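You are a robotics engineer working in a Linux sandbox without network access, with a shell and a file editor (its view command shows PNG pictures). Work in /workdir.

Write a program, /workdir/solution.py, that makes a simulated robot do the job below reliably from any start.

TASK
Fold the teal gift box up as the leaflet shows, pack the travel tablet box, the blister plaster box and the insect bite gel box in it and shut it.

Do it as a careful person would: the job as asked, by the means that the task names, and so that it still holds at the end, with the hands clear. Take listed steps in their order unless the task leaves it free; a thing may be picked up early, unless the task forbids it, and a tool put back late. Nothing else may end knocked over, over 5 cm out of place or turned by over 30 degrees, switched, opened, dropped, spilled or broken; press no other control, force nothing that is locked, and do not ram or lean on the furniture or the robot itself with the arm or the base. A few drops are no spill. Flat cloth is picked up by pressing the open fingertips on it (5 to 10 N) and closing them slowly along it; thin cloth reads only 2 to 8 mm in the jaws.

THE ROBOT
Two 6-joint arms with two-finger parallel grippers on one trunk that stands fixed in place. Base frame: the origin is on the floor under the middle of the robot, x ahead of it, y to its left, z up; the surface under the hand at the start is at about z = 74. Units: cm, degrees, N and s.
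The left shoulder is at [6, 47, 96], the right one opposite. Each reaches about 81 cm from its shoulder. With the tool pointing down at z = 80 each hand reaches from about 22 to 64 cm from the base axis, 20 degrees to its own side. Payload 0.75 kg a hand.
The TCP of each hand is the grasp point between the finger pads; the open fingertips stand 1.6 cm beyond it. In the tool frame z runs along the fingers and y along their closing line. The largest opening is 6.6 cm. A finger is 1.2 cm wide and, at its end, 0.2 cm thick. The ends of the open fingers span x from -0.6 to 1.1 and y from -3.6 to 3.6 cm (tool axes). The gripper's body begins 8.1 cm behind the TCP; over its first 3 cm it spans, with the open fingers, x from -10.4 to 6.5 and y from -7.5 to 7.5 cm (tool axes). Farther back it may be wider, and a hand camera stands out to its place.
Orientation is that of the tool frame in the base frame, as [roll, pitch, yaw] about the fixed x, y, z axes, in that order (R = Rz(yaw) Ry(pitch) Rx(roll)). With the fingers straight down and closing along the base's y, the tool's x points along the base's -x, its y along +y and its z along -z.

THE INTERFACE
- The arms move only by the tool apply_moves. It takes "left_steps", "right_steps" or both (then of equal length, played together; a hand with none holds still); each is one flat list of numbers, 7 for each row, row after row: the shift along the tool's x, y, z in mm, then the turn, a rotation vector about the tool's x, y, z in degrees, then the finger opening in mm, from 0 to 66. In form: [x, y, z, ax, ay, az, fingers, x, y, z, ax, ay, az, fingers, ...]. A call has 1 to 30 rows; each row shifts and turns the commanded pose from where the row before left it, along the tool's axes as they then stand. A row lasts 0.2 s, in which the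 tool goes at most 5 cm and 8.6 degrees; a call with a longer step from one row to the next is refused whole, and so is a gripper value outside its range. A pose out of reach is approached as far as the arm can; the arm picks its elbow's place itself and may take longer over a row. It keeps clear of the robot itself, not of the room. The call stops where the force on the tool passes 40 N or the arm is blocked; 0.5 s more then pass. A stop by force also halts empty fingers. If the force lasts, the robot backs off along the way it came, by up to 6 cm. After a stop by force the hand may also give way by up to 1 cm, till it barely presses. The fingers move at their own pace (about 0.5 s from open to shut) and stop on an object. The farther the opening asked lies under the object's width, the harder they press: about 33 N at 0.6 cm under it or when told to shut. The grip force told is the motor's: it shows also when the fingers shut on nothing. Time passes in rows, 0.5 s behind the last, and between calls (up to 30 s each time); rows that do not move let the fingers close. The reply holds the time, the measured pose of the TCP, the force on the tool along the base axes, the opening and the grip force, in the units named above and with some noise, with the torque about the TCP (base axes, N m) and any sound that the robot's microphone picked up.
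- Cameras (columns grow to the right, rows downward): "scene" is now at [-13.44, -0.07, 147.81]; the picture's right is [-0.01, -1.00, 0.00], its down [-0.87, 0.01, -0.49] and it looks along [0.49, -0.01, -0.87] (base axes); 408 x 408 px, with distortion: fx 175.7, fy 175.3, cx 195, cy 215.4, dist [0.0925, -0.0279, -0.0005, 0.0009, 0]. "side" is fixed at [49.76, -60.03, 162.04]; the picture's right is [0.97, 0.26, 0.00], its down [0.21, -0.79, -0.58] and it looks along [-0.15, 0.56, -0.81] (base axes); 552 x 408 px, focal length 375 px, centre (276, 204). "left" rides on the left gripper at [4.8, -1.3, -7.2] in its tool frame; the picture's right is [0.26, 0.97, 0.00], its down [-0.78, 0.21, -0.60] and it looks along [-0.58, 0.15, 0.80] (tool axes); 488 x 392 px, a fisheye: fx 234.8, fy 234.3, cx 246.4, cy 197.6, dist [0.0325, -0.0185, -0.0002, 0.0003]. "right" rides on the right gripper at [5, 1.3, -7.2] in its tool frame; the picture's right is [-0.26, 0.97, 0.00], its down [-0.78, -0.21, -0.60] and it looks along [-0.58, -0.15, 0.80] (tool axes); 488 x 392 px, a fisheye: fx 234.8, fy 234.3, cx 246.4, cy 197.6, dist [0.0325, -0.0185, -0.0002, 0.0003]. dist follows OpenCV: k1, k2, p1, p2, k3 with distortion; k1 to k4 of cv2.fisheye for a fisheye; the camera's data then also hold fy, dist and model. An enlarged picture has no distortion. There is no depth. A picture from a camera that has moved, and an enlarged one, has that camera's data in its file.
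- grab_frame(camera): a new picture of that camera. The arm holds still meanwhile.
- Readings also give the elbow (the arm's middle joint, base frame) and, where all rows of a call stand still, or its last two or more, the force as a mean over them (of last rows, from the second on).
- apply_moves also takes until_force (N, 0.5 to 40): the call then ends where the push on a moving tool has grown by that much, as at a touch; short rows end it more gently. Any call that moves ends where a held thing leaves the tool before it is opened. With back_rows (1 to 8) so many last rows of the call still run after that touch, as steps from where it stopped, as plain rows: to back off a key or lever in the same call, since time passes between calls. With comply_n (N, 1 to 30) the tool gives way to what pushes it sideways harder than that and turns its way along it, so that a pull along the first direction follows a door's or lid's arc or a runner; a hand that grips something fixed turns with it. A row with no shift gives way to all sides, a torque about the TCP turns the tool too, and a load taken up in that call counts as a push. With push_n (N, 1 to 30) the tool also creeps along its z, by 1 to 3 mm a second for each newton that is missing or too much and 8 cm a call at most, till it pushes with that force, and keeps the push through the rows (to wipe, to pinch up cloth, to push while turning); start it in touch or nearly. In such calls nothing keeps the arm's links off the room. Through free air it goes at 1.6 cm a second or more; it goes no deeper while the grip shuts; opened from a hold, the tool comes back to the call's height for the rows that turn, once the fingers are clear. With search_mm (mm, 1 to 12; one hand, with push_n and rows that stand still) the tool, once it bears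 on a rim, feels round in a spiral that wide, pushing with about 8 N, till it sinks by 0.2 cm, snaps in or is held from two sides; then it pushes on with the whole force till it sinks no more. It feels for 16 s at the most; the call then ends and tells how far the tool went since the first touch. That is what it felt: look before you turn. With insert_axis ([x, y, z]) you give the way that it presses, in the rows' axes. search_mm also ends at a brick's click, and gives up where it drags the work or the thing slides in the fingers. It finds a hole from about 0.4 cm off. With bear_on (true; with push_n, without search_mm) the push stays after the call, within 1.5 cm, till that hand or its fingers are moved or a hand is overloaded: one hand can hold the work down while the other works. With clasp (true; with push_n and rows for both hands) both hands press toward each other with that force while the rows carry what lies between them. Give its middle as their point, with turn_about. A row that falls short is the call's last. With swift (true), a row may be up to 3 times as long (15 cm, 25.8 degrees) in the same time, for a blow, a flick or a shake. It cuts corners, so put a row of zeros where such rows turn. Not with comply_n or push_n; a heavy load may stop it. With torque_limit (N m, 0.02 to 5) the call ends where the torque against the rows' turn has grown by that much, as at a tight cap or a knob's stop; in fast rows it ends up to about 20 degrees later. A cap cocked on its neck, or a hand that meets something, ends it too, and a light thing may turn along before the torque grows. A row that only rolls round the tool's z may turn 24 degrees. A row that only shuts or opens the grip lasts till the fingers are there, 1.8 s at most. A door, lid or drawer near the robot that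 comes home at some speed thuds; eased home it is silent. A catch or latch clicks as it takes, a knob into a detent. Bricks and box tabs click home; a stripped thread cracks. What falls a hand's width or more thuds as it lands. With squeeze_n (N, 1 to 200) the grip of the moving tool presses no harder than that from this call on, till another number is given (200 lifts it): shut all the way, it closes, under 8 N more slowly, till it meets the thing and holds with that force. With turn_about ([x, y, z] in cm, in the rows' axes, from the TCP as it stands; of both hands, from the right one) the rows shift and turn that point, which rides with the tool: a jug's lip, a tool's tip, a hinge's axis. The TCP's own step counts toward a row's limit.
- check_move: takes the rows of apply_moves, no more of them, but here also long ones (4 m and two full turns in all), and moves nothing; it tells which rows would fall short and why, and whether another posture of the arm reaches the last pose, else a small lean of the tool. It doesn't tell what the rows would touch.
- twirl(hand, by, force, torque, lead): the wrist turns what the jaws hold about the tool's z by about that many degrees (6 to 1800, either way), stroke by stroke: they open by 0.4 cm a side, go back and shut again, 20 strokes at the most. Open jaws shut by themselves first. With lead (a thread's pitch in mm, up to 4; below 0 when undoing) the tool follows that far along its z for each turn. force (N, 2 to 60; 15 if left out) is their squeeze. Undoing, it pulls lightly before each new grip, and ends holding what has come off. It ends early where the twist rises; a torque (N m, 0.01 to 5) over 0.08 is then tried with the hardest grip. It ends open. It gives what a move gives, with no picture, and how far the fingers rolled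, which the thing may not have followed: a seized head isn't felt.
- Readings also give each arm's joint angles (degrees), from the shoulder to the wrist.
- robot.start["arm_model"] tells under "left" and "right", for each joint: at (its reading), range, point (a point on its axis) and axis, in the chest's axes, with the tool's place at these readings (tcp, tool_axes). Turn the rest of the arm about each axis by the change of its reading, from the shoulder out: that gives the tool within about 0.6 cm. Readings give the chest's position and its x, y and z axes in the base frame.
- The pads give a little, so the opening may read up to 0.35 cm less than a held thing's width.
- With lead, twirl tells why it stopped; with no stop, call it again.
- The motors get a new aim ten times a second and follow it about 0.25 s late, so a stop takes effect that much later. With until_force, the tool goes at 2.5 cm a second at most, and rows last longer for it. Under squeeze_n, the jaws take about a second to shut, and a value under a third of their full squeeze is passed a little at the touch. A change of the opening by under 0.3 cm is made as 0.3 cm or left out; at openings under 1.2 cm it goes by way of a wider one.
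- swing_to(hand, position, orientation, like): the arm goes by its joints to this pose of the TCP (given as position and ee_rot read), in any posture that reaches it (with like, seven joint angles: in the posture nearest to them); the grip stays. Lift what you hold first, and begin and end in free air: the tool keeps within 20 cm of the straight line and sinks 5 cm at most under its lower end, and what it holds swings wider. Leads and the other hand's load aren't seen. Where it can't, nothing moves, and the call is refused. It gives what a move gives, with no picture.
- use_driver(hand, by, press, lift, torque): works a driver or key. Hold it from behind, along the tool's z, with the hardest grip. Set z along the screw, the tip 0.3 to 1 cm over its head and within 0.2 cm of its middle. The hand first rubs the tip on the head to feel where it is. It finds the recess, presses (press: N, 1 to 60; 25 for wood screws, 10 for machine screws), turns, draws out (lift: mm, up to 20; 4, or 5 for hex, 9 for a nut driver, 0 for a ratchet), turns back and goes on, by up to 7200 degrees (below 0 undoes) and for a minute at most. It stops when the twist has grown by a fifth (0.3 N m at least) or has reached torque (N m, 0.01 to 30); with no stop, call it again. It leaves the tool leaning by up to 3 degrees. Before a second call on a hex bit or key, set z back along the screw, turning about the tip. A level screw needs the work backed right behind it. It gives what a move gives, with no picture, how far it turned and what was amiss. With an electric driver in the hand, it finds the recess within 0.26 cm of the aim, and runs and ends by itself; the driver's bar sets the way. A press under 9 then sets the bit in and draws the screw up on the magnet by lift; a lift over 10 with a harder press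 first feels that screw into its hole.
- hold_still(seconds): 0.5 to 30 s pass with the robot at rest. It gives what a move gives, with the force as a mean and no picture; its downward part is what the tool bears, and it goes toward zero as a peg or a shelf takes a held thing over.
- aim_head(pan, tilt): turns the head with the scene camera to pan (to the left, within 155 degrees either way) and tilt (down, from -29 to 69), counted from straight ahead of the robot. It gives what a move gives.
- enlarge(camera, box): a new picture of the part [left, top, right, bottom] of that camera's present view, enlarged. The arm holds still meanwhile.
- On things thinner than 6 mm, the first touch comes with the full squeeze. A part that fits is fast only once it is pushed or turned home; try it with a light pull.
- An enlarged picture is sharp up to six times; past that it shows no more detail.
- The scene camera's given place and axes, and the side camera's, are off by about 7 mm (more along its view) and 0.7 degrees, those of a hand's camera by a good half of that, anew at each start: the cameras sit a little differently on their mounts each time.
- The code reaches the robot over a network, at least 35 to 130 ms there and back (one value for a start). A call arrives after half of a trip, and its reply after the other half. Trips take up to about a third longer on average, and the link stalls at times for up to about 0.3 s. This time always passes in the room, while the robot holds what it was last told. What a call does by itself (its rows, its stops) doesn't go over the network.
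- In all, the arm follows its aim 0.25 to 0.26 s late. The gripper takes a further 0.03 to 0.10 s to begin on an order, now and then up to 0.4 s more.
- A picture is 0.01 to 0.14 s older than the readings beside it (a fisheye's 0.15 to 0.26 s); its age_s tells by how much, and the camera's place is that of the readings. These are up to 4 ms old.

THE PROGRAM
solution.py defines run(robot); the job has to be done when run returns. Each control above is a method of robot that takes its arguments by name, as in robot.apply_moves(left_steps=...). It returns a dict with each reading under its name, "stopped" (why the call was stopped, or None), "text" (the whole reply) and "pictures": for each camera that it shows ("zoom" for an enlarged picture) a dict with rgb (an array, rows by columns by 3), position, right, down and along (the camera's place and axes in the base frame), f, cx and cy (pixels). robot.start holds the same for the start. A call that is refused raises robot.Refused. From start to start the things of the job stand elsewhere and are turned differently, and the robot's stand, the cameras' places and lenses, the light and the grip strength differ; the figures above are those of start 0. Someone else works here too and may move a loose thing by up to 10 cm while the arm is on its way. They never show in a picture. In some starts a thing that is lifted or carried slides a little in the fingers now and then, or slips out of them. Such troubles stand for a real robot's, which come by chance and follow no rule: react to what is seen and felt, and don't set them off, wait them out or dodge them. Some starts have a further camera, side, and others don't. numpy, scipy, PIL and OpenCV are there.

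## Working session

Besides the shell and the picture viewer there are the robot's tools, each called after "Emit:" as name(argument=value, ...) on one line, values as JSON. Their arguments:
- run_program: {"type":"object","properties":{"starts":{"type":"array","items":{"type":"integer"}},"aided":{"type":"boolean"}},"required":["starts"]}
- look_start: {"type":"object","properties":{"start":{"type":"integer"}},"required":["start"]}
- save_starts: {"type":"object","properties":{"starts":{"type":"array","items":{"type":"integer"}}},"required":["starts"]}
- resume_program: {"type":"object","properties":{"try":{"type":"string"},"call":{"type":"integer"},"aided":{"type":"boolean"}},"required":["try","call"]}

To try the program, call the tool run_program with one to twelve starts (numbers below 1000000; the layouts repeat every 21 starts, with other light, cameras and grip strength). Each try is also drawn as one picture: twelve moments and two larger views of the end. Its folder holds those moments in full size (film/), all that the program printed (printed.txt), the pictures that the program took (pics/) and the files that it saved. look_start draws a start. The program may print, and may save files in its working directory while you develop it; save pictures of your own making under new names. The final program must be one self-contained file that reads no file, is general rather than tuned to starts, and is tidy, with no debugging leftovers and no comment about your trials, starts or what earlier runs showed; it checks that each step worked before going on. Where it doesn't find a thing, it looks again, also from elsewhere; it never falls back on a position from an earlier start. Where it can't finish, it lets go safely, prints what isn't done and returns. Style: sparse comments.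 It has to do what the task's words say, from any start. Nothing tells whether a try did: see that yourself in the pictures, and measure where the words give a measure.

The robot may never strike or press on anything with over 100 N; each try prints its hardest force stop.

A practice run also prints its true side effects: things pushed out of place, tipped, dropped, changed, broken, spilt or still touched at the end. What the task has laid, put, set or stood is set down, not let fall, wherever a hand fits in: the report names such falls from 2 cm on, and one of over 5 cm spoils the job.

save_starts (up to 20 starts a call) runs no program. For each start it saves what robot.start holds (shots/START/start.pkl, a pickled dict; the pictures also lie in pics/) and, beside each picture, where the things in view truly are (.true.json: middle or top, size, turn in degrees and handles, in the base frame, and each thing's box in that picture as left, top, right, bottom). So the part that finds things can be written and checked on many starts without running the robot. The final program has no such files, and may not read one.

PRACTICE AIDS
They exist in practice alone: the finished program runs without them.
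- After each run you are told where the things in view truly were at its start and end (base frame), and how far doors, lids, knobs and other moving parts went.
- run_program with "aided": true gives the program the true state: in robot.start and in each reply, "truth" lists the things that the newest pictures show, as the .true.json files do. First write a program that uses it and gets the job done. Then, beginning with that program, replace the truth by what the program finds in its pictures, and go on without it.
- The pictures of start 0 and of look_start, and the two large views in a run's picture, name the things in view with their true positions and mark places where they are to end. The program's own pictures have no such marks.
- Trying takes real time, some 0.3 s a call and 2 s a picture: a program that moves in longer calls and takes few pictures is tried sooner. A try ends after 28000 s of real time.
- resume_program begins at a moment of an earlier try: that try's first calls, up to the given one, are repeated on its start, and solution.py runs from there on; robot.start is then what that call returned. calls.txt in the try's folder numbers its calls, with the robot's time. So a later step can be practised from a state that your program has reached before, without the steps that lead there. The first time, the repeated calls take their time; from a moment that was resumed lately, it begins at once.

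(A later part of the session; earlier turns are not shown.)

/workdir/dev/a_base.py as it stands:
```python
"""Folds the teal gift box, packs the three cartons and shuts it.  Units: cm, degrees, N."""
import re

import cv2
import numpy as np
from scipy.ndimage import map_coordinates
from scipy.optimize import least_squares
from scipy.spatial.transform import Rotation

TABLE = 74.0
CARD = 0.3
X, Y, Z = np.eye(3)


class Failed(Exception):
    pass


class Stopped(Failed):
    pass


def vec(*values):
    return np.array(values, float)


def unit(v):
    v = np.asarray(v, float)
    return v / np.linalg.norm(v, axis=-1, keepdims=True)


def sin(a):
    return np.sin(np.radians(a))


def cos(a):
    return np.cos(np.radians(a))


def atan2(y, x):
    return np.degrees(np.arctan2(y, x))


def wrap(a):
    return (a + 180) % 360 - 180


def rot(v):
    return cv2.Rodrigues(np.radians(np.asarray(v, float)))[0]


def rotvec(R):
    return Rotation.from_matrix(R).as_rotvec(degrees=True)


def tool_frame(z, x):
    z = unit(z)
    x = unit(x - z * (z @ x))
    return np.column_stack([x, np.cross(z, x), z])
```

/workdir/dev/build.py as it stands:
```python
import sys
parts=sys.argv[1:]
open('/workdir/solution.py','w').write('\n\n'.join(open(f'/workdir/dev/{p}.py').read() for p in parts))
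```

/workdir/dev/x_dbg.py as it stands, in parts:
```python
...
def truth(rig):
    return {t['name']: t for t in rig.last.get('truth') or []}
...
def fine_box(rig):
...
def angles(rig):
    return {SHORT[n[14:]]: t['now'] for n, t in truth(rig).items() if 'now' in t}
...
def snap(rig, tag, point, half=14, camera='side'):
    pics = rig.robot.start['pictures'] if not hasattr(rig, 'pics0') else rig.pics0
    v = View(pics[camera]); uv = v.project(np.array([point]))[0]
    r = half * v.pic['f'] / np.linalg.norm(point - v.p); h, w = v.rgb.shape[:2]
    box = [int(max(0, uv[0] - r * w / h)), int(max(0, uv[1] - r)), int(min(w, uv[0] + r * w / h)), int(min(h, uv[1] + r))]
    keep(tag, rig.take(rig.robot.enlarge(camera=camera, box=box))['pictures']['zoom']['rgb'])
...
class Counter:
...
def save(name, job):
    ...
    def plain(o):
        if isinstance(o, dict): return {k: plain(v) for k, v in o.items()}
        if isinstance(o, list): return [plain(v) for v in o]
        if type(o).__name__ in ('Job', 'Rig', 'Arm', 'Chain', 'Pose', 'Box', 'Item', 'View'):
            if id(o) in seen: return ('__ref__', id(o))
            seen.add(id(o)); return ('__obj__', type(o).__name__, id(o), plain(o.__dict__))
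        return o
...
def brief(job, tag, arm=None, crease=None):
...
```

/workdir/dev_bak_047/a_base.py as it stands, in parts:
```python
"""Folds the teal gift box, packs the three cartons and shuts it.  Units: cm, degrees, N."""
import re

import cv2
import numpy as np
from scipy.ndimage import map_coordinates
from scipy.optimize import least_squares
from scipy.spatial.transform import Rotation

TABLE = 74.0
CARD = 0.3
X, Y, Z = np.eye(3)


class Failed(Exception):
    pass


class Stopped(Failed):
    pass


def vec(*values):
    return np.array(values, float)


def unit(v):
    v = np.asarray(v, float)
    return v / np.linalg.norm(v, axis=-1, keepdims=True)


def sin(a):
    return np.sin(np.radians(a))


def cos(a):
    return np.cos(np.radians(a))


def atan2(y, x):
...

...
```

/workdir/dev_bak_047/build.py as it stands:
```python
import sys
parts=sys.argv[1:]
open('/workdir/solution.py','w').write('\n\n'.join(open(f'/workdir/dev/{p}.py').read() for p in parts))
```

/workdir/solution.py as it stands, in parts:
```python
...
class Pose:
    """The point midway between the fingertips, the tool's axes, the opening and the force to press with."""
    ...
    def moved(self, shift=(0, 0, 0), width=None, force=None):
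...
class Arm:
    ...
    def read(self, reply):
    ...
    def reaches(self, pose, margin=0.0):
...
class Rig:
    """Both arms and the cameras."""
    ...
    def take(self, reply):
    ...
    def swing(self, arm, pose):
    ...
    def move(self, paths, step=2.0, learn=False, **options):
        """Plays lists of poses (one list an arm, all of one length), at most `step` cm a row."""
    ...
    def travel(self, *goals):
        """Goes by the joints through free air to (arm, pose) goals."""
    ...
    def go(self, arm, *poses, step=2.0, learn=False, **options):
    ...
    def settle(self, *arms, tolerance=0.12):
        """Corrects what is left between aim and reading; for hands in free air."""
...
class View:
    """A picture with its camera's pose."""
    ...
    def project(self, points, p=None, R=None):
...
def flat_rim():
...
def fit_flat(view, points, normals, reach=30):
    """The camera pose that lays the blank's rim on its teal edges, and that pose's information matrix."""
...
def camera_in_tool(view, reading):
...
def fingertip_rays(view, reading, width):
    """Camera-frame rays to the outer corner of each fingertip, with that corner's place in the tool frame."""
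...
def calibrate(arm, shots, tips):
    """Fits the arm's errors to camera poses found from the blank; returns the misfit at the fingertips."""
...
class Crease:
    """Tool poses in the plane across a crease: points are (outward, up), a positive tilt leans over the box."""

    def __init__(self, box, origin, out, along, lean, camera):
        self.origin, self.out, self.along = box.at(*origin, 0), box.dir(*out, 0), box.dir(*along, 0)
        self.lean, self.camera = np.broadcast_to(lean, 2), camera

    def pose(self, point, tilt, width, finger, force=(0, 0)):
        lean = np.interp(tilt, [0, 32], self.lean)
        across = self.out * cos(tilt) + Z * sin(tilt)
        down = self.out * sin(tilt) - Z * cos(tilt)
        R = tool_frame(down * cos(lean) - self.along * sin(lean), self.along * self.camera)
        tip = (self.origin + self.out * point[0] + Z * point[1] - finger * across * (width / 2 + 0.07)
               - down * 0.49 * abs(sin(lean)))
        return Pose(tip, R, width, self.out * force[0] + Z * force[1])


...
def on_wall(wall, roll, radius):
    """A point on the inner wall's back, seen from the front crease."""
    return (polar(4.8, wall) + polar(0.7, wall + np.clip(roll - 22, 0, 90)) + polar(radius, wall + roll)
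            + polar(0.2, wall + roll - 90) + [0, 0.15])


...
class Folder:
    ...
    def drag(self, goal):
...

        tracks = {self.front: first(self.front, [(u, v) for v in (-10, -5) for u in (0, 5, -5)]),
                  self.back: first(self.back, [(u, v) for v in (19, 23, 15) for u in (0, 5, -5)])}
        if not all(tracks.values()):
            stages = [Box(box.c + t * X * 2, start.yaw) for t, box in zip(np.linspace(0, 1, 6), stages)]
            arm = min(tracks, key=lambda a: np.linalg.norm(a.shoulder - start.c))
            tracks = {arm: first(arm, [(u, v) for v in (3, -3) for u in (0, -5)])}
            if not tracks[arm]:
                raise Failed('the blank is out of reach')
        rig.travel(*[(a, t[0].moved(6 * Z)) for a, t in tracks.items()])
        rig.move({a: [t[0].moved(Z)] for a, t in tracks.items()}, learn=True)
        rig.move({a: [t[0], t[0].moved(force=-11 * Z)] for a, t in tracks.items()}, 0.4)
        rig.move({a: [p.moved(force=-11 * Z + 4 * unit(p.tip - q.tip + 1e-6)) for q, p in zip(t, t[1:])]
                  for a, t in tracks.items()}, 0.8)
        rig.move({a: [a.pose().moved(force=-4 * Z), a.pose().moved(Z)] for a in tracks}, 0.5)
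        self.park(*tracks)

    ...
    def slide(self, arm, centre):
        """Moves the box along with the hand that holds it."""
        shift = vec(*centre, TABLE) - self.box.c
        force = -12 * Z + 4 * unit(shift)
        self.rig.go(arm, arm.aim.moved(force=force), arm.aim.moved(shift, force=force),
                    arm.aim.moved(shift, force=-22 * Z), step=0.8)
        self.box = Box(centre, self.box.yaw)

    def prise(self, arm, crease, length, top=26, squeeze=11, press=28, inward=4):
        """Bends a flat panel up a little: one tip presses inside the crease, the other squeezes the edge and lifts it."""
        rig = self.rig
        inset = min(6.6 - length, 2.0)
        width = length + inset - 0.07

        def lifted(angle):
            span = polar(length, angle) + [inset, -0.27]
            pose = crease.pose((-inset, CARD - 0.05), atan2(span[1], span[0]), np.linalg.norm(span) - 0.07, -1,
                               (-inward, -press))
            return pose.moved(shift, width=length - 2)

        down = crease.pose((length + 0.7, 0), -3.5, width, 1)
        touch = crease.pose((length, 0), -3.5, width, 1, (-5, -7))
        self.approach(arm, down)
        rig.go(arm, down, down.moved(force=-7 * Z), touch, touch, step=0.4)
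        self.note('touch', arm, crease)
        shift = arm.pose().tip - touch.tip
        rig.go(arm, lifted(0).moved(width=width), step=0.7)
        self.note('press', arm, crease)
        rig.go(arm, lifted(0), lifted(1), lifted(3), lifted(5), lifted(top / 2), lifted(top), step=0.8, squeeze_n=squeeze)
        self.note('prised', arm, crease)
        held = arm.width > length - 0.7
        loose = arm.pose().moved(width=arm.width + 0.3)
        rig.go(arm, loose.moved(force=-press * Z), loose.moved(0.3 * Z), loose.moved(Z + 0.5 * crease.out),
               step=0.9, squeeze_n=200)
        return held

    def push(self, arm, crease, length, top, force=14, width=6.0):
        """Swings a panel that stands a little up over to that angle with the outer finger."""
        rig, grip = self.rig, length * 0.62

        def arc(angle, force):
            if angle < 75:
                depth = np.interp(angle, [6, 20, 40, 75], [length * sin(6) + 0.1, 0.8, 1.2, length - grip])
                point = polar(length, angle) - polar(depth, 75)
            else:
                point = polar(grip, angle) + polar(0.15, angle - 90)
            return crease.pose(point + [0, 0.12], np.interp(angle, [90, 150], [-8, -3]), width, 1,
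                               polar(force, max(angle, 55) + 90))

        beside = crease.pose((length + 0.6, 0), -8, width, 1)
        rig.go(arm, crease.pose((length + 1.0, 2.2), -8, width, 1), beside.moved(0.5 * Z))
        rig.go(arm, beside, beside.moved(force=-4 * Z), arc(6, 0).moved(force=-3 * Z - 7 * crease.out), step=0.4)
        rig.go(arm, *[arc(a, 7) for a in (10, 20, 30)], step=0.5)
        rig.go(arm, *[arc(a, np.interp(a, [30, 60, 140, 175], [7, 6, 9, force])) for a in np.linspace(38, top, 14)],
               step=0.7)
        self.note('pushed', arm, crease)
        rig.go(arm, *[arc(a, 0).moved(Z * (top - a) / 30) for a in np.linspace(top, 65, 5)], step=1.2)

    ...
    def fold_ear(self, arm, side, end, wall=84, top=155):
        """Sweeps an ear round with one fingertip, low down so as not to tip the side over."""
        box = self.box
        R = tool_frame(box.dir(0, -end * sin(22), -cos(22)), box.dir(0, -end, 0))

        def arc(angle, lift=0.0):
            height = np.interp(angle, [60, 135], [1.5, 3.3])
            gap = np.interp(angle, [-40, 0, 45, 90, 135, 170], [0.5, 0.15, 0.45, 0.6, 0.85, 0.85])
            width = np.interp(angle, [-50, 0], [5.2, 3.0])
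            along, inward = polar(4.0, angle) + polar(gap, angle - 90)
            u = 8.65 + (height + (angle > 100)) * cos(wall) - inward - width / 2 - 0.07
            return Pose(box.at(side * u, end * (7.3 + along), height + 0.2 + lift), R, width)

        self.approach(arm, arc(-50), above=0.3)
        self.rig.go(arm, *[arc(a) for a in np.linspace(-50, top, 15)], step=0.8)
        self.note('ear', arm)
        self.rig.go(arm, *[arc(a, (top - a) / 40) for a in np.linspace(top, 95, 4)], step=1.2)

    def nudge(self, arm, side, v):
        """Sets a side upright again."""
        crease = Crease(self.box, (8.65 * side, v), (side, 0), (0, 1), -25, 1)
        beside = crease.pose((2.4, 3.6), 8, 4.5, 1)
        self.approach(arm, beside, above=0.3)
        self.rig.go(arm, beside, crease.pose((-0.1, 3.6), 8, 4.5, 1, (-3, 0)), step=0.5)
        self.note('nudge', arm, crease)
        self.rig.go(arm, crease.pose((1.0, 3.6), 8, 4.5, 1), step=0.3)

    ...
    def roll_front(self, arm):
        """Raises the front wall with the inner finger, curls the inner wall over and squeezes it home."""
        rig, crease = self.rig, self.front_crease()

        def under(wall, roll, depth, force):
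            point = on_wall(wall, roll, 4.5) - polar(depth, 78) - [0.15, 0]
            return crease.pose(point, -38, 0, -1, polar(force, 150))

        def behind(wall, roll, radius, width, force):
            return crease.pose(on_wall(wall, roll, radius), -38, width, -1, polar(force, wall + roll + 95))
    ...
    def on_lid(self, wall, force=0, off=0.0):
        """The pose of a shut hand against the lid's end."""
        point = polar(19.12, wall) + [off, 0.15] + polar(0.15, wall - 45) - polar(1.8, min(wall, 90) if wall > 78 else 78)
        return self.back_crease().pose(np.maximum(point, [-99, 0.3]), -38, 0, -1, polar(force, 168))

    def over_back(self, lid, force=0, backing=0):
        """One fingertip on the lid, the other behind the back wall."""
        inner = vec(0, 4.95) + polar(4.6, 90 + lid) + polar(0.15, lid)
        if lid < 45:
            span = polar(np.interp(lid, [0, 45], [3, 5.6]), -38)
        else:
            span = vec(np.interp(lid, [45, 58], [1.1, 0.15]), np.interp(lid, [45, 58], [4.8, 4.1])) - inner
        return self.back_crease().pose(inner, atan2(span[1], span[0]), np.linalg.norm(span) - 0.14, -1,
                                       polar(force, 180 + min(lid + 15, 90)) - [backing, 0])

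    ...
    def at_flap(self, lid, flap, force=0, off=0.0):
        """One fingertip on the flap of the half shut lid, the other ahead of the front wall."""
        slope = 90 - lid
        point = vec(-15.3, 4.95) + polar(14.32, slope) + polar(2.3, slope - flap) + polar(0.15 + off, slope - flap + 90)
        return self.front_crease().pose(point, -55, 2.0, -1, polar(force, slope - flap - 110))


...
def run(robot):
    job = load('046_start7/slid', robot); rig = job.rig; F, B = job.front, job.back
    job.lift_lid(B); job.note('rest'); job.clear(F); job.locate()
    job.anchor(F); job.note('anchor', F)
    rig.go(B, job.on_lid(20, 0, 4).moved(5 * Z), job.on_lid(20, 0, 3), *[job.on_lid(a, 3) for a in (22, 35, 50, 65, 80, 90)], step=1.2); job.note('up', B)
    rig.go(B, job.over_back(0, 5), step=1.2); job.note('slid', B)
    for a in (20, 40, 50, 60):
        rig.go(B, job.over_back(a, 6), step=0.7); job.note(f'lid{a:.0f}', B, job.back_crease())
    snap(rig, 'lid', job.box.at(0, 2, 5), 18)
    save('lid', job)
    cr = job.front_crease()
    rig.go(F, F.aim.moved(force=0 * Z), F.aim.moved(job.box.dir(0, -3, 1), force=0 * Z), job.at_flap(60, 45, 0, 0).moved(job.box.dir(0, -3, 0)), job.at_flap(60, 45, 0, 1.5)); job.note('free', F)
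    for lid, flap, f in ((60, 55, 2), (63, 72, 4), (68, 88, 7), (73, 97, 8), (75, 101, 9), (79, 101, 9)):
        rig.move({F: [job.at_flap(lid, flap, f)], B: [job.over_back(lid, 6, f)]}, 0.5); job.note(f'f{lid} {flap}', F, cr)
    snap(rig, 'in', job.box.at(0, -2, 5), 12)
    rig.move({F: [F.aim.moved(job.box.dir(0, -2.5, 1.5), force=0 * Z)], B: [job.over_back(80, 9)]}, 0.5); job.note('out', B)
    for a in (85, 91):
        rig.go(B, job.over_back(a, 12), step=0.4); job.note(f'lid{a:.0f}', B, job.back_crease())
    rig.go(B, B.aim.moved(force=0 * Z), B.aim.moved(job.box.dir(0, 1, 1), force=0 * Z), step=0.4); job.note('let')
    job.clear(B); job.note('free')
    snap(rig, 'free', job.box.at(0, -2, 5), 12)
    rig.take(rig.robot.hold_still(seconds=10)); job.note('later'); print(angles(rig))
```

```bash
cd /workdir && cat > dev/d_fold.py <<'EOF'
# ---------------------------------------------------------------- moves on the card

class Crease:
    """Tool poses in the plane across a crease: points are (outward, up), a positive tilt leans over the box."""

    def __init__(self, box, origin, out, along, lean, camera):
        self.origin, self.out, self.along = box.at(*origin, 0), box.dir(*out, 0), box.dir(*along, 0)
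        self.lean, self.camera = lean, camera

    def pose(self, point, tilt, width, finger, force=(0, 0)):
        """Puts the outer fingertip (1), the inner one (-1) or their middle (0) at that point."""
        across = self.out * cos(tilt) + Z * sin(tilt)
        down = self.out * sin(tilt) - Z * cos(tilt)
        R = tool_frame(down * cos(self.lean) - self.along * sin(self.lean), self.along * self.camera)
        tip = (self.origin + self.out * point[0] + Z * point[1] - finger * across * (width / 2 + 0.07)
               - down * 0.49 * abs(sin(self.lean)))
        return Pose(tip, R, width, self.out * force[0] + Z * force[1])

    def span(self, inner, outer, force):
        """Puts both fingertips at given points."""
        gap = np.asarray(outer) - inner
        return self.pose(inner, atan2(gap[1], gap[0]), np.linalg.norm(gap) - 0.14, -1, force)


def on_wall(wall, roll, radius):
    """A point on the inner wall's back, seen from the front crease."""
    return (polar(4.8, wall) + polar(0.7, wall + np.clip(roll - 22, 0, 90)) + polar(radius, wall + roll)
            + polar(0.2, wall + roll - 90) + [0, 0.15])


def leaning(arm, tip, tilt, width=0.0):
    radial = unit((tip - arm.shoulder) * [1, 1, 0])
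    return Pose(tip + Z * 0.49 * sin(tilt), tool_frame(radial * sin(tilt) - Z * cos(tilt), -radial), width)


def track(arm, points):
    """The most upright poses in which the arm reaches all those points with ease, or None."""
    for tilt in range(5, 46, 5):
        poses = [leaning(arm, point, tilt) for point in points]
        if all(arm.reaches(pose, 6) for pose in poses):
            return poses


class Folder:
    """The moves that work the card."""

    def clear(self, *arms, height=11):
        self.rig.move({a: [a.aim.moved(force=0 * Z),
                           a.aim.moved(Z * max(0, TABLE + height - a.aim.tip[2]), force=0 * Z)] for a in arms})

    def park(self, *arms):
        arms = [a for a in arms if a.aim is not a.park]
        if arms:
            self.clear(*arms)
            self.rig.travel(*[(a, a.park) for a in arms])

    def hover(self, arm, pose, height):
        self.clear(arm, height=height)
        high = pose.moved(Z * max(0, TABLE + height - pose.tip[2]), force=0 * Z)
        for _ in range(8):
            if not arm.reaches(high, 2):
                high = high.moved(0.5 * unit((arm.shoulder - high.tip) * [1, 1, 0]))
        self.rig.travel((arm, high))

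    def approach(self, arm, pose, height=11, above=1.2):
        self.hover(arm, pose, height)
        if not self.held():
            self.confirm()
        self.rig.go(arm, pose.moved(Z * above, force=0 * Z), learn=True)
        self.rig.settle(arm)

    def held(self):
        return any(a.aim.force.any() for a in self.rig.arms.values())

    def rub(self, tracks, press):
        """Presses shut fingertips on something and slides it along."""
        rig = self.rig
        rig.move({a: [t[0].moved(Z)] for a, t in tracks.items()}, learn=True)
        rig.move({a: [t[0], t[0].moved(force=-press * Z)] for a, t in tracks.items()}, 0.4)
        rig.move({a: [p.moved(force=press * (0.36 * unit(p.tip - q.tip + 1e-6) - Z)) for q, p in zip(t, t[1:])]
                  for a, t in tracks.items()}, 0.8)
        rig.move({a: [a.pose().moved(force=-4 * Z), a.pose().moved(Z)] for a in tracks}, 0.5)

    def drag(self, goal):
        """Slides the flat blank, with both hands where it has to turn."""
        start = self.box
        stages = [start.placed(start.c + t * (goal.c - start.c), start.yaw + t * wrap(goal.yaw - start.yaw))
                  for t in np.linspace(0, 1, 6)]

        def first(arm, spots):
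            ways = ([box.at(u, v, CARD) for box in stages] for u, v in spots)
            return next(filter(None, (track(arm, w) for w in ways if min(p[0] for p in w) > self.edge + 2.5)), None)

        tracks = {self.front: first(self.front, [(u, v) for v in (-10, -5) for u in (0, 5, -5)]),
                  self.back: first(self.back, [(u, v) for v in (19, 23, 15) for u in (0, 5, -5)])}
        if not all(tracks.values()):
            stages = [start.placed(box.c + t * X * 2, start.yaw) for t, box in zip(np.linspace(0, 1, 6), stages)]
            arm = min(tracks, key=lambda a: np.linalg.norm(a.shoulder - start.c))
            tracks = {arm: first(arm, [(u, v) for v in (3, -3) for u in (0, -5)])}
            if not tracks[arm]:
                raise Failed('the blank is out of reach')
        self.rig.travel(*[(a, t[0].moved(5 * Z)) for a, t in tracks.items()])
        self.confirm(1.0)
        self.rub(tracks, 11)
        self.box = stages[-1]

    def holding(self, arm, v, lean):
        side = 1 if arm is self.back else -1
        R = tool_frame(self.box.dir(0, -side * sin(lean), -cos(lean)), self.box.dir(1, 0, 0))
        return Pose(self.box.at(0, v, CARD + 0.1), R, 0)

    def hold(self, arm, v, lean):
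        pose = self.holding(arm, v, lean)
        self.approach(arm, pose)
        self.rig.go(arm, pose, pose.moved(force=-27 * Z), step=0.6)

    def hold_lid(self, arm):
        """Walks the holding hand from the base over to the lid."""
        pose = self.holding(arm, 13.5, 44)
        self.rig.go(arm, arm.aim.moved(force=0 * Z), self.holding(arm, 5, 28).moved(1.5 * Z), pose.moved(2 * Z), step=1.0)
        self.note('over', arm)
        self.rig.go(arm, pose, pose.moved(force=-27 * Z), step=0.6)

    def slide(self, arm, centre):
        """Moves the box along with the hand that holds it."""
        shift = centre - self.box.c
        force = -12 * Z + 4 * unit(shift)
        self.rig.go(arm, arm.aim.moved(force=force), arm.aim.moved(shift, force=force),
                    arm.aim.moved(shift, force=-25 * Z), step=0.8)
        self.box = self.box.placed(centre, self.box.yaw)

    def side_crease(self, side, u, v, lean):
        return Crease(self.box, (u * side, v), (side, 0), (0, 1), lean, -1)

    def front_crease(self, v=-7.65):
        return Crease(self.box, (0, v), (0, -1), (1, 0), 4, 1)

    def back_crease(self, v=7.65):
        return Crease(self.box, (0, v), (0, 1), (1, 0), 0, 1)

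    def prise(self, arm, crease, length, top=38):
        """Bends a flat panel up a little: one tip presses inside the crease, the other squeezes the edge and lifts it."""
        rig, press = self.rig, 28
        inset = min(6.6 - length, 2.0)
        width = length + inset - 0.07

        def lifted(angle):
            pose = crease.span(vec(-inset, CARD - 0.05), polar(length + 0.07, angle) - [0, 0.02], (-8, -press))
            return pose.moved(shift, width=length - 2)

        down = crease.pose((length + 0.7, 0), -3.5, width, 1)
        touch = crease.pose((length, 0), -3.5, width, 1, (-5, -7))
        self.approach(arm, down)
        rig.go(arm, down, down.moved(force=-7 * Z), touch, touch, step=0.4)
        self.note('touch', arm, crease)
        shift = arm.pose().tip - touch.tip
        rig.go(arm, lifted(0).moved(width=width), step=0.7)
        self.note('press', arm, crease)
        rig.go(arm, *[lifted(a) for a in (0, 1, 3, 5, top / 2, top)], step=0.8, squeeze_n=13)
        self.note('prised', arm, crease)
        kept = arm.width > length - 0.7
        loose = arm.pose().moved(width=arm.width + 0.3)
        rig.go(arm, loose.moved(force=-press * Z), loose.moved(0.3 * Z), loose.moved(Z + 0.5 * crease.out),
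               step=0.9, squeeze_n=200)
        return kept

    def push(self, arm, crease, length, top, force, width):
        """Swings a panel that stands a little up over to that angle with the outer finger."""
        rig, grip = self.rig, length * 0.62

        def arc(angle, force):
            if angle < 75:
                depth = np.interp(angle, [6, 20, 40, 75], [length * sin(6) + 0.1, 0.8, 1.2, length - grip])
                point = polar(length, angle) - polar(depth, 75)
            else:
                point = polar(grip, angle) + polar(0.15, angle - 90)
            return crease.pose(point + [0, 0.12], np.interp(angle, [90, 150], [-8, -3]), width, 1,
                               polar(force, max(angle, 55) + 90))

        beside = crease.pose((length + 0.6, 0), -8, width, 1)
        above = crease.pose((length + 1.0, 2.2), -8, width, 1)
        if np.linalg.norm(arm.aim.tip - above.tip) > 5:
            self.hover(arm, above, 11)
        rig.go(arm, above, beside.moved(0.5 * Z))
        rig.go(arm, beside, beside.moved(force=-4 * Z), arc(6, 0).moved(force=-3 * Z - 7 * crease.out), step=0.4)
        rig.go(arm, *[arc(a, 7) for a in (10, 20, 30)], step=0.5)
        rig.go(arm, *[arc(a, np.interp(a, [30, 60, 140, 175], [7, 6, 9, force])) for a in np.linspace(38, top, 14)],
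               step=0.7)
        self.note('pushed', arm, crease)
        rig.go(arm, *[arc(a, 0).moved(Z * (top - a) / 30) for a in np.linspace(top, 65, 5)], step=1.2)

    def sweep_ear(self, arm, side, end, top=182):
        """Sweeps an ear round with one fingertip, low down so as not to tip the side over."""
        box = self.box
        wall, start = min(box.angles['side', side], 90), min(box.angles['ear', side, end], 60) - 22
        R = tool_frame(box.dir(0, -end * sin(22), -cos(22)), box.dir(0, -end, 0))

        def arc(angle, lift=0.0):
            height = np.interp(angle, [60, 135], [1.5, 3.3])
            gap = np.interp(angle, [-40, 0, 45, 90, 135, 170], [0.5, 0.15, 0.45, 0.6, 0.85, 0.85])
            width = np.interp(angle, [-50, 0], [5.2, 3.0])
            along, inward = polar(4.0, angle) + polar(gap, angle - 90)
            u = 8.65 + (height + (angle > 100)) * cos(wall) - inward - width / 2 - 0.07
            return Pose(box.at(side * u, end * (7.3 + along), height + 0.2 + lift), R, width)

        self.approach(arm, arc(start), above=0.3)
        self.rig.go(arm, *[arc(a) for a in np.linspace(start, top, 15)], step=0.8)
        self.note('ear', arm)
        self.rig.go(arm, *[arc(a, (top - a) / 40) for a in np.linspace(top, 95, 4)], step=1.2)

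    def nudge(self, arm, side):
        """Sets a side upright again."""
        crease = Crease(self.box, (8.65 * side, -3), (side, 0), (0, 1), -25, 1)
        beside = crease.pose((2.4, 3.6), 8, 4.5, 1)
        self.approach(arm, beside, above=0.3)
        self.rig.go(arm, beside, crease.pose((-0.1, 3.6), 8, 4.5, 1, (-3, 0)), step=0.5)
        self.note('nudge', arm, crease)
        self.rig.go(arm, crease.pose((1.0, 3.6), 8, 4.5, 1), step=0.3)

    def roll_front(self, arm):
        """Raises the front wall with the inner finger, curls the inner wall over and squeezes it home."""
        rig, crease = self.rig, self.front_crease()

        def under(wall, roll, depth, force):
            point = on_wall(wall, roll, 4.5) - polar(depth, 78) - [0.15, 0]
            return crease.pose(point, -38, 0, -1, polar(force, 150))

        def behind(wall, roll, radius, width, force):
            return crease.pose(on_wall(wall, roll, radius), -38, width, -1, polar(force, wall + roll + 95))

        def astride(roll):
            return crease.span(on_wall(91, roll, np.interp(roll, [100, 150], [2.2, 3.8])),
                               (0.15, np.interp(roll, [100, 120, 150], [3.4, 2.7, 1.85])), (0, -7))

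        def pinch(tilt, width, force):
            return crease.pose((0.15, 1.75), tilt, width, 1, (0, -force)).moved(width=0)

        start = crease.pose((10.8, 0.3), -38, 0, -1)
        self.approach(arm, start, above=0.6)
        rig.go(arm, start, under(0, 10, 0.6, 0), under(0, 10, 0.6, 3), step=0.3)
        rig.go(arm, under(5, 22, 0.7, 3), under(15, 33, 1.0, 3), under(28, 45, 1.4, 3), step=0.6)
        self.note('edge', arm)
        rig.go(arm, behind(50, 38, 2.9, 3, 3), behind(70, 32, 2.4, 6.2, 3), behind(90, 28, 2.1, 6.2, 4),
               behind(92, 50, 2.0, 6.2, 8), behind(92, 70, 2.0, 6.2, 10), behind(92, 90, 2.1, 5.6, 11), step=0.7)
        self.note('raised', arm)
        rig.go(arm, *[astride(roll) for roll in (105, 120, 135, 150)], step=0.4)
        self.note('tuck', arm, crease)
        for tilt, width in ((2, 2.0), (-3, 1.4), (-8, 1.0)):
            rig.go(arm, pinch(tilt, width, 2), step=0.4)
            self.note('lift', arm, crease)
        for tilt, force in ((0, 10), (7, 22)):
            rig.go(arm, pinch(tilt, 1.0, force), step=0.4)
            self.note('seat', arm, crease)
        rig.go(arm, arm.aim.moved(width=3.0, force=0 * Z))

    def raise_back(self, arm):
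        """Gets a fingertip under the flap's edge and swings the back wall up by it."""
        rig, crease = self.rig, self.back_crease()

        def under(wall, depth, force):
            point = polar(22.9, wall + 1.5) - polar(depth, max(wall, 78)) + [0, 0.25]
            return crease.pose(point, -38, 0, -1, polar(force, 155))

        start = crease.pose((23.8, 0.3), -38, 0, -1)
        self.approach(arm, start, above=0.6)
        rig.go(arm, start, under(0, 0.55, 0), under(0, 0.55, 3), step=0.3)
        rig.go(arm, under(4, 0.8, 3), under(10, 1.2, 3), under(20, 2.2, 3), step=0.6)
        self.note('scoop', arm)
        rig.go(arm, *[under(a, 2.6, 3) for a in np.linspace(30, 100, 7)], step=1.2)
        self.note('raised', arm)
        rig.go(arm, *[under(a, 2.6, 0) for a in np.linspace(85, 32, 5)], step=1.6)
        rig.go(arm, arm.aim.moved(3 * crease.out), arm.aim.moved(3 * crease.out + 9 * Z))

    def lay_back(self, arm):
        """Presses the open lid down on the table."""
        crease = self.back_crease()

        def on(wall, force):
            return crease.pose(polar(16, wall) + [0, CARD], -4, 0, 0, (0, -force))

        self.hover(arm, on(55, 0), 21)
        self.rig.go(arm, on(55, 0), *[on(a, 3) for a in (40, 28, 16, 6)], on(0, 16), step=1.0)

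    def anchor(self, arm):
        pose = self.front_crease().pose((-0.25, 5.1), -44, 0, 1)
        self.approach(arm, pose)
        self.rig.go(arm, pose, pose.moved(force=-24 * Z), step=0.6)

    def on_lid(self, wall, force=0, off=0.0):
        """The pose of a shut hand against the lid's end."""
        point = polar(19.12, wall) + [off, 0.15] + polar(0.15, wall - 45) - polar(1.8, np.clip(wall, 78, 90))
        return self.back_crease().pose(np.maximum(point, [-99, 0.3]), -38, 0, -1, polar(force, 168))

    def over_back(self, lid, force=0, backing=0):
        """One fingertip on the lid, the other behind the back wall."""
        inner = vec(0, 4.95) + polar(4.6, 90 + lid) + polar(0.15, lid)
        outer = vec(np.interp(lid, [45, 58], [1.1, 0.15]), np.interp(lid, [45, 58], [4.8, 4.1]))
        if lid < 45:
            outer = inner + polar(np.interp(lid, [0, 45], [3, 5.6]), -38)
        return self.back_crease().span(inner, outer, polar(force, 180 + min(lid + 15, 90)) - [backing, 0])

    def at_flap(self, lid, flap, force=0, off=0.0):
        """One fingertip on the flap of the half shut lid, the other ahead of the front wall."""
        slope = 90 - lid
        point = vec(-15.3, 4.95) + polar(14.32, slope) + polar(2.3, slope - flap) + polar(0.15 + off, slope - flap + 90)
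        return self.front_crease().pose(point, -55, 2.0, -1, polar(force, slope - flap - 110))

    def lower_lid(self):
        """Raises the back wall again and brings the lid over until its wings are inside."""
        rig, arm = self.rig, self.back
        slope = min(self.box.angles['back'] + self.box.angles['lid'], 85)
        self.hover(arm, self.on_lid(slope - 4, 0, 4.5), 16)
        rig.go(arm, self.on_lid(slope - 4, 0, 4.5), self.on_lid(slope - 4, 0, 1.5))
        rig.go(arm, *[self.on_lid(a, 3) for a in np.linspace(slope, 90, 7)], step=1.2)
        self.note('up', arm)
        rig.go(arm, self.over_back(0, 5), step=1.2)
        rig.go(arm, *[self.over_back(a, 6) for a in (20, 40, 50, 62)], step=0.7)
        self.note('lowered', arm, self.back_crease())

    def tuck_flap(self):
        """Bends the flap in with one hand while the other backs the box up and lowers the lid."""
        rig, front, back = self.rig, self.front, self.back
        out = self.box.dir(0, -3, 0)
        rig.go(front, front.aim.moved(force=0 * Z), front.aim.moved(out + Z, force=0 * Z),
               self.at_flap(60, 45).moved(out), self.at_flap(60, 45, 0, 1.5))
        for lid, flap, force in ((60, 55, 2), (63, 75, 4), (68, 92, 8), (73, 100, 10), (76, 102, 11), (79, 102, 11)):
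            rig.move({front: [self.at_flap(lid, flap, force)], back: [self.over_back(lid, 6, force)]}, 0.5)
            self.note(f'f{lid} {flap}', front, self.front_crease())
        rig.move({front: [front.aim.moved(out + 1.5 * Z, force=0 * Z)], back: [self.over_back(80, 9)]}, 0.5)
        rig.go(back, self.over_back(84, 10), step=0.4)
        self.note('down', back)
        rig.go(back, back.aim.moved(force=0 * Z), back.aim.moved(self.box.dir(0, 1, 1), force=0 * Z), step=0.4)

    def press_rim(self):
        """Presses the lid's edge down flush with the front wall."""
        pose = self.front_crease().pose((-0.6, 5.05), 0, 1.8, 1)
        self.approach(self.front, pose, above=2.5)
        self.rig.go(self.front, pose, pose.moved(force=-26 * Z), step=0.4)
        self.note('rim', self.front, self.front_crease())
EOF
cat > dev/c_box.py <<'EOF'
# ---------------------------------------------------------------- the things

HINGES = ([('side', s) for s in (-1, 1)] + [('ear', s, e) for s in (-1, 1) for e in (-1, 1)]
          + ['front', 'top', 'inner', 'back', 'lid', 'flap'] + [('wing', s) for s in (-1, 1)])


class Box:
    """The base's frame: u toward the robot, v toward the lid, so mirrored when the lid lies to the left."""

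    def __init__(self, centre, yaw, angles=None):
        self.c, self.yaw = vec(centre[0], centre[1], TABLE), yaw
        self.angles = dict(angles or dict.fromkeys(HINGES, 0.0))
        self.flip = 1 if cos(yaw) < 0 else -1
        self.A = rot(Z * yaw) @ np.diag([self.flip, 1, 1])

    def at(self, *p):
        return self.c + self.A @ vec(*p)

    def dir(self, *p):
        return self.A @ vec(*p)

    def placed(self, centre, yaw):
        return Box(centre, yaw, self.angles)


class Carton:
    def __init__(self, name, size):
        self.name, self.size = name, vec(*size)
        self.c = self.axis = None

    def corners(self):
        across = np.cross(Z, self.axis)
        return np.array([self.c + a * self.axis * self.size[0] / 2 + b * across * self.size[1] / 2
                         for a, b in ((1, 1), (1, -1), (-1, -1), (-1, 1))])
EOF
cat >> dev/a_base.py <<'EOF'


def polar(radius, angle):
    return vec(radius * cos(angle), radius * sin(angle))
EOF
cat > dev/d_pack.py <<'EOF'
# ---------------------------------------------------------------- moves on the cartons

LEAN = 22


def gripping(point, axis, width):
    """Jaws across a carton that lies along that axis, the hand leaning back toward the axis."""
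    return Pose(point + Z * (0.55 + 0.49 * sin(LEAN)), tool_frame(-Z * cos(LEAN) - axis * sin(LEAN), axis), width)


class Packer:
    """The moves that shift the cartons."""

    def nearer_arm(self, carton):
        return min(self.rig.arms.values(), key=lambda a: np.linalg.norm(a.shoulder - carton.c))

    def grasp(self, arm, carton):
        axes = sorted((carton.axis, -carton.axis), key=lambda a: a @ (carton.c - arm.shoulder))
        poses = (gripping(carton.c, axis, 6.6) for axis in axes)
        return next((p for p in poses if arm.reaches(p, 3) and arm.reaches(p.moved(7 * Z), 3)), None)

    def pull_in(self, arm, carton):
        """Draws a far carton toward the arm with a fingertip on its top."""
        top = carton.c + Z * carton.size[2]
        way = unit((arm.shoulder - top) * [1, 1, 0]) * max(4, np.linalg.norm((arm.shoulder - top)[:2]) - 56)
        poses = track(arm, [top + t * way for t in np.linspace(0, 1, 4)])
        if not poses:
            raise Failed('the %s is out of reach' % carton.name)
        self.hover(arm, poses[0], 7)
        self.confirm_carton(arm, carton)
        self.rub({arm: poses}, 7)

    def pick(self, arm, carton):
        rig, pose = self.rig, self.grasp(arm, carton)
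        self.hover(arm, pose, 8)
        self.confirm_carton(arm, carton)
        pose = self.grasp(arm, carton) or pose
        rig.go(arm, pose.moved(2.5 * Z), learn=True)
        rig.settle(arm)
        rig.go(arm, pose, step=0.6, learn=True)
        shut = pose.moved(width=0)
        rig.go(arm, shut, shut, shut, shut, shut, step=0.5, squeeze_n=10)
        self.note('picked', arm)
        self.check_grip(arm, carton)

    def check_grip(self, arm, carton):
        if not -0.6 < arm.width - carton.size[1] < 0.4:
            raise Stopped('the %s is not in the jaws' % carton.name)

    def put(self, arm, carton, point, axis, height):
        rig, pose = self.rig, gripping(point, axis, 0)
        self.hover(arm, pose, height)
        self.check_grip(arm, carton)
        rig.go(arm, pose.moved(2.5 * Z), learn=True)
        rig.settle(arm)
        self.check_grip(arm, carton)
        rig.go(arm, pose, pose.moved(force=-2 * Z), step=0.6)
        self.note('put', arm)
        loose = pose.moved(width=carton.size[1] + 0.5)
        rig.go(arm, loose, loose, loose, loose.moved(2.5 * Z), step=0.6, squeeze_n=200)
        carton.c, carton.axis = point, axis

    def spread(self, arm, axis):
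        """Opens the jaws between two cartons to make room for the third."""
        pose = gripping(self.box.at(0, 0.3, CARD), axis, 0)
        wide = pose.moved(width=4.5)
        self.rig.go(arm, arm.aim.moved(width=0), pose.moved(2.5 * Z), learn=True)
        self.rig.go(arm, pose, wide, wide, wide, wide.moved(width=3.5), wide.moved(2.5 * Z, width=3.5), step=0.5)
EOF
cat > dev/e_job.py <<'EOF'
# ---------------------------------------------------------------- the job

class Job(Folder, Packer, Eyes):
    def __init__(self, robot):
        self.rig = Rig(robot)
        self.cartons = [Carton('travel tablet box', (8.5, 4.0, 1.8)), Carton('blister plaster box', (9.0, 4.2, 1.7)),
                        Carton('insect bite gel box', (10.0, 3.0, 2.0))]

    def until(self, done, step, what, tries=4):
        """Repeats a step until a fresh look shows that it has worked."""
        for _ in range(tries):
            if done():
                return
            try:
                step()
            except Stopped as stop:
                self.note('STOP %s' % stop)
            self.park(*[a for a in self.rig.arms.values() if a is not self.holder])
            self.look()
        if not done():
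            raise Failed(what)

    def station(self, y):
        x = np.clip(self.edge + 8.9, 42, 44.5)
        return vec(x, self.box.flip * (y + np.sign(y) * 0.45 * (x - 42)), TABLE)

    def secure(self, arm, v, lean, y):
        """Has that hand hold the base down, at the place on the table where the next folds are made."""
        if self.holder is not arm:
            self.release()
            self.hold(arm, v, lean)
            self.holder = arm
        if np.linalg.norm(self.box.c - self.station(y)) > 2:
            self.slide(arm, self.station(y))
            self.look()

    def release(self):
        self.holder = None
        self.park(*self.rig.arms.values())
        self.look()

    def zone(self):
        """The part of the table that the blank and the hands sweep."""
        box = self.box
        goals = [box.placed(self.station(y), 90 + 90 * box.flip) for y in (-7, 3)]
        points = [b.at(u, v, 0) for b, m in zip([box] + goals, (0, 0.5, 4.5))
                  for u in (-13.5 - m / 2, 13.5 + m / 2) for v in (-18 - m, 31 + m)]
        return cv2.convexHull(np.float32(points)[:, :2])

    def in_way(self, carton):
        return any(cv2.pointPolygonTest(self.zone(), p[:2].tolist(), True) > -0.5 for p in carton.corners())

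    def free_spot(self, arm, carton):
        others = [c.c for c in self.cartons if c is not carton]
        spots = sorted((vec(x, y, TABLE) for x in range(30, 66, 2) for y in range(-60, 61, 2)),
                       key=lambda p: np.linalg.norm(p - carton.c))
        for spot in spots:
            if (30 < np.linalg.norm((spot - arm.shoulder)[:2]) < 57 and self.on_table(spot)
                    and cv2.pointPolygonTest(self.zone(), spot[:2].tolist(), True) < -4.5
                    and all(np.linalg.norm(spot - p) > 11.5 for p in others)):
                return spot
        raise Failed('there is no free place for the %s' % carton.name)

    def set_aside(self, carton):
        arm = self.nearer_arm(carton)
        if not self.grasp(arm, carton):
            return self.pull_in(arm, carton)
        spot = self.free_spot(arm, carton)
        self.pick(arm, carton)
        self.put(arm, carton, spot, -X, 4.5)

    def make_room(self):
        def out_of_way(carton):
            return not self.in_way(carton) and self.grasp(self.nearer_arm(carton), carton)

        for carton in self.cartons:
            self.until(lambda: out_of_way(carton), lambda: self.set_aside(carton), 'moving the %s aside' % carton.name)

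    def centre_blank(self):
        goal = self.box.placed(self.station(-7), 90 + 90 * self.box.flip)
        self.until(lambda: np.linalg.norm(self.box.c - goal.c) < 1.5 and abs(wrap(self.box.yaw - goal.yaw)) < 4,
                   lambda: self.drag(goal), 'centring the blank', 7)

    def angle(self, *hinge):
        return self.box.angles[hinge if len(hinge) > 1 else hinge[0]]

    def fold_sides(self):
        def fold(side):
            self.secure(self.front, -1.8, 42, -7)
            lean = 27 if side < 0 else 16
            if self.angle('side', side) > 5 or self.prise(self.back, self.side_crease(side, 8.65, 3.8, lean), 4.8):
                self.push(self.back, self.side_crease(side, 8.65, 3.3, lean), 4.8, 175 - 3 * side, 22 - 3 * side, 6)

        for side in (-1, 1):
            self.until(lambda: self.angle('side', side) > 80, lambda: fold(side), 'folding a side up')

    def fold_ears(self):
        def fold(side, end):
            if end > 0:
                self.secure(self.front, -1.8, 42, -7)
            else:
                self.secure(self.back, 4, 42, 3)
            self.sweep_ear(self.back if end > 0 else self.front, side, end)

        for end in (1, -1):
            for side in (-1, 1):
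                self.until(lambda: self.angle('ear', side, end) > 84, lambda: fold(side, end), 'folding an ear in')
            self.mark('ears%d' % end)

    def fold_front(self):
        def fold():
            self.secure(self.back, 4, 42, 3)
            for side in (-1, 1):
                if self.angle('side', side) < 86:
                    self.nudge(self.front, side)
            if self.angle('inner') > 4 or self.prise(self.front, self.front_crease(-13.15), 4.5):
                self.roll_front(self.front)

        self.until(lambda: self.angle('inner') + self.angle('top') > 170, fold, 'rolling the front wall into its slots')

    def fold_back(self):
        def fold():
            self.secure(self.front, 1, 28, 3)
            if self.angle('flap') > 4 or self.prise(self.back, self.back_crease(26.77), 3.9, 32):
                self.raise_back(self.back)

        self.until(lambda: self.angle('back') > 25, fold, 'folding the back wall up')

    def fold_lid(self):
        def wing(side):
            lean = 22 if side < 0 else 10
            if self.angle('wing', side) > 5 or self.prise(self.back, self.side_crease(side, 8.2, 21.5, lean), 4.1):
                self.push(self.back, self.side_crease(side, 8.2, 22, lean + 5), 4.1, 185, 16, 4)

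        self.lay_back(self.back)
        self.note('laid', self.back)
        self.hold_lid(self.front)
        self.note('lidheld', self.front)
        self.park(self.back)
        self.look()
        self.mark('laid')
        for side in (-1, 1):
            self.until(lambda: self.angle('wing', side) > 88, lambda: wing(side), 'bending a wing')
        self.until(lambda: self.angle('flap') > 40, lambda: self.push(self.back, self.back_crease(26.77), 3.9, 98, 18, 3),
                   'bending the flap')
        self.rig.go(self.front, self.front.aim.moved(force=0 * Z), self.front.aim.moved(self.box.dir(0, -2, 6), force=0 * Z), step=0.6)
        self.release()

    def inside(self, carton):
        return np.all(np.abs((carton.corners() - self.box.at(0, 0.3, 0)) @ self.box.A)[:, :2] < (7.8, 6.6))

    def pack(self):
        def pack(carton, u):
            arm = self.nearer_arm(carton)
            if not self.grasp(arm, carton):
                return self.pull_in(arm, carton)
            axis = self.box.dir(0, 1 if arm is self.back else -1, 0)
            self.pick(arm, carton)
            self.put(arm, carton, self.box.at(u, 0.3, CARD), axis, 19 if arm is self.back else 8)
            if u < 0:
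                self.spread(arm, axis)
            self.clear(arm, height=19)

        for carton, u in zip(self.cartons, (3.3, -3.3, 0)):
            self.until(lambda: self.inside(carton), lambda: pack(carton, u), 'packing the ' + carton.name)

    def shut(self):
        def lower():
            self.anchor(self.front)
            self.lower_lid()
            self.tuck_flap()

        self.until(lambda: self.angle('back') + self.angle('lid') > 168, lower, 'tucking the lid in')
        self.press_rim()
        self.release()
EOF
cat > dev/x_eyes.py <<'EOF'
class Eyes:
    holder = None
    def note(s, tag, *a): brief(s, tag, *a)
    def mark(s, name): save(name, s)
    def on_table(s, p): return p[0] > s.edge + 7 and abs(p[1]) < 45
    def from_truth(s):
        rig = s.rig; c, yaw = fine_box(rig); old = getattr(s, 'box', None); box = Box(c, yaw, old and old.angles)
        box.angles.update(true_angles(rig, box.flip)); s.box = box; T = truth(rig)
        for k in s.cartons:
            if k.name in T: t = T[k.name]; k.c = vec(*t['centre'][:2], t['foot_top_z'][0]); k.axis = rot(Z * t['yaw']) @ X
    def look(s):
        rig = s.rig; s.from_truth()
        v = View(rig.pics0['scene']); uv = v.project(np.array([s.box.at(0, 6, 3)]))[0]
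        pic = rig.take(rig.robot.enlarge(camera='scene', box=[int(x) for x in (uv[0] - 60, uv[1] - 60, uv[0] + 60, uv[1] + 60)]))['pictures']['zoom']
        s.from_truth(); s.shots = getattr(s, 'shots', 0) + 1
        pickle.dump(dict(pic=pic, c=s.box.c, yaw=s.box.yaw, angles=s.box.angles, truth=truth(rig), q={n: (a.q, a.width) for n, a in rig.arms.items()}), open(f'look{s.shots:02d}.pkl', 'wb'))
        s.note(f'look{s.shots}')
    def confirm(s, limit=0.25):
        old = s.box; s.look()
        if np.linalg.norm(old.c - s.box.c) > limit or abs(wrap(old.yaw - s.box.yaw)) > 4 * limit: raise Stopped('the box has moved')
    def confirm_carton(s, arm, k):
        old = k.c; pic = s.rig.look(arm.name); s.from_truth(); s.wshots = getattr(s, 'wshots', 0) + 1
        pickle.dump(dict(pic=pic, name=k.name, truth=truth(s.rig), q=arm.q, reading=arm.reading, err=arm.errors, arm=arm.name), open(f'wrist{s.wshots:02d}.pkl', 'wb'))
        if np.linalg.norm(old - k.c) > 2: raise Stopped('the carton has moved')
    def setup(s):
        rig = s.rig; rig.pics0 = rig.robot.start['pictures']
        for arm in rig.arms.values():
            sg = np.sign(arm.shoulder[1]); arm.park = Pose(vec(36, 33 * sg, 93), tool_frame(-Z, -X), 6.6)
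            rig.swing(arm, arm.park)
        pic = rig.look('scene'); s.from_truth(); box = s.box
        pickle.dump(dict(pic=pic, truth=truth(rig)), open('scene.pkl', 'wb')); s.look()
        s.front, s.back = (rig.arms['left'], rig.arms['right'])[::box.flip]
        P, N = flat_rim(); P = P @ box.A.T + box.c; N = N @ box.A.T
        for arm in rig.arms.values():
            sg = np.sign(arm.shoulder[1]); shots, tips = [], []
            for dx, dy, h, tx, ty, turn in [(0, 10, 16, 0, 15, 0), (-6, 8, 10, 15, 0, -60), (2, 6, 9, 0, 35, -100), (2, 2, 10, 20, 40, -40), (-4, 0, 9, 10, 25, 50), (0, 8, 12, -5, 10, 90)]:
                z = unit([np.tan(np.radians(tx)), -sg * np.tan(np.radians(ty)), -1])
                pose = Pose(box.c + vec(dx, sg * dy, h), tool_frame(z, rot(Z * turn * sg) @ -X), 6.6)
                while not arm.reaches(pose, 3): pose = pose.moved(unit((arm.shoulder - pose.tip) * [1, 1, 0]))
                rig.go(arm, pose, step=2.5, learn=True)
                v = View(rig.look(arm.name)); ct = camera_in_tool(v, arm.reading); f = fit_flat(v, P, N)
                pickle.dump(dict(pic=v.pic, q=arm.q, reading=arm.reading, width=arm.width, box=fine_box(rig)), open(f'cal_{arm.name}{len(shots)}_{dx}{dy}.pkl', 'wb'))
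                tips += [(*x, ct) for x in fingertip_rays(v, arm.reading, arm.width)]
                if f: shots.append((arm.q, ct, *f))
            m = calibrate(arm, shots, tips); print(arm.errors, np.abs(m).mean(0), len(shots), len(tips))
            arm.aim = arm.pose(); rig.travel((arm, arm.park))
        s.look()
def true_angles(rig, flip):
    A = angles(rig); out = {}
    for k, n in (('FW', 'front'), ('WT', 'top'), ('IW', 'inner'), ('BW', 'back'), ('LID', 'lid'), ('FL', 'flap')):
        if k in A: out[n] = A[k]
    for l, side in (('l', -flip), ('r', flip)):
        for k, n in ((l.upper() + 'S', ('side', side)), (l + 'fe', ('ear', side, -1)), (l + 'be', ('ear', side, 1)), (l + 'w', ('wing', side))):
            if k in A: out[n] = A[k]
    return out
STEPS = ['setup', 'make_room', 'centre_blank', 'fold_sides', 'fold_ears', 'fold_front', 'fold_back', 'fold_lid', 'pack', 'shut']
def run_from(job, first, last='shut'):
    try:
        for name in STEPS[STEPS.index(first):STEPS.index(last) + 1]:
            print('==', name); getattr(job, name)(); job.mark(name)
    except Exception: traceback.print_exc(limit=-4)
    print({k: round(v) for k, v in angles(job.rig).items()})
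EOF
sed -i "s/('Job', 'Rig', 'Arm', 'Chain', 'Pose', 'Box', 'Item', 'View')/('Job', 'Rig', 'Arm', 'Chain', 'Pose', 'Box', 'Carton', 'View')/" dev/x_dbg.py
cat > dev/e2.py <<'EOF'
def run(robot):
    job = Job(Counter(robot)); job.edge = 28
    run_from(job, 'setup')
EOF
python3 dev/build.py a_base b_arm c_box c_see x_dbg x_eyes d_fold d_pack e_job e2 && python3 -c "import ast;ast.parse(open('solution.py').read())"
```

```text
(no output)
```

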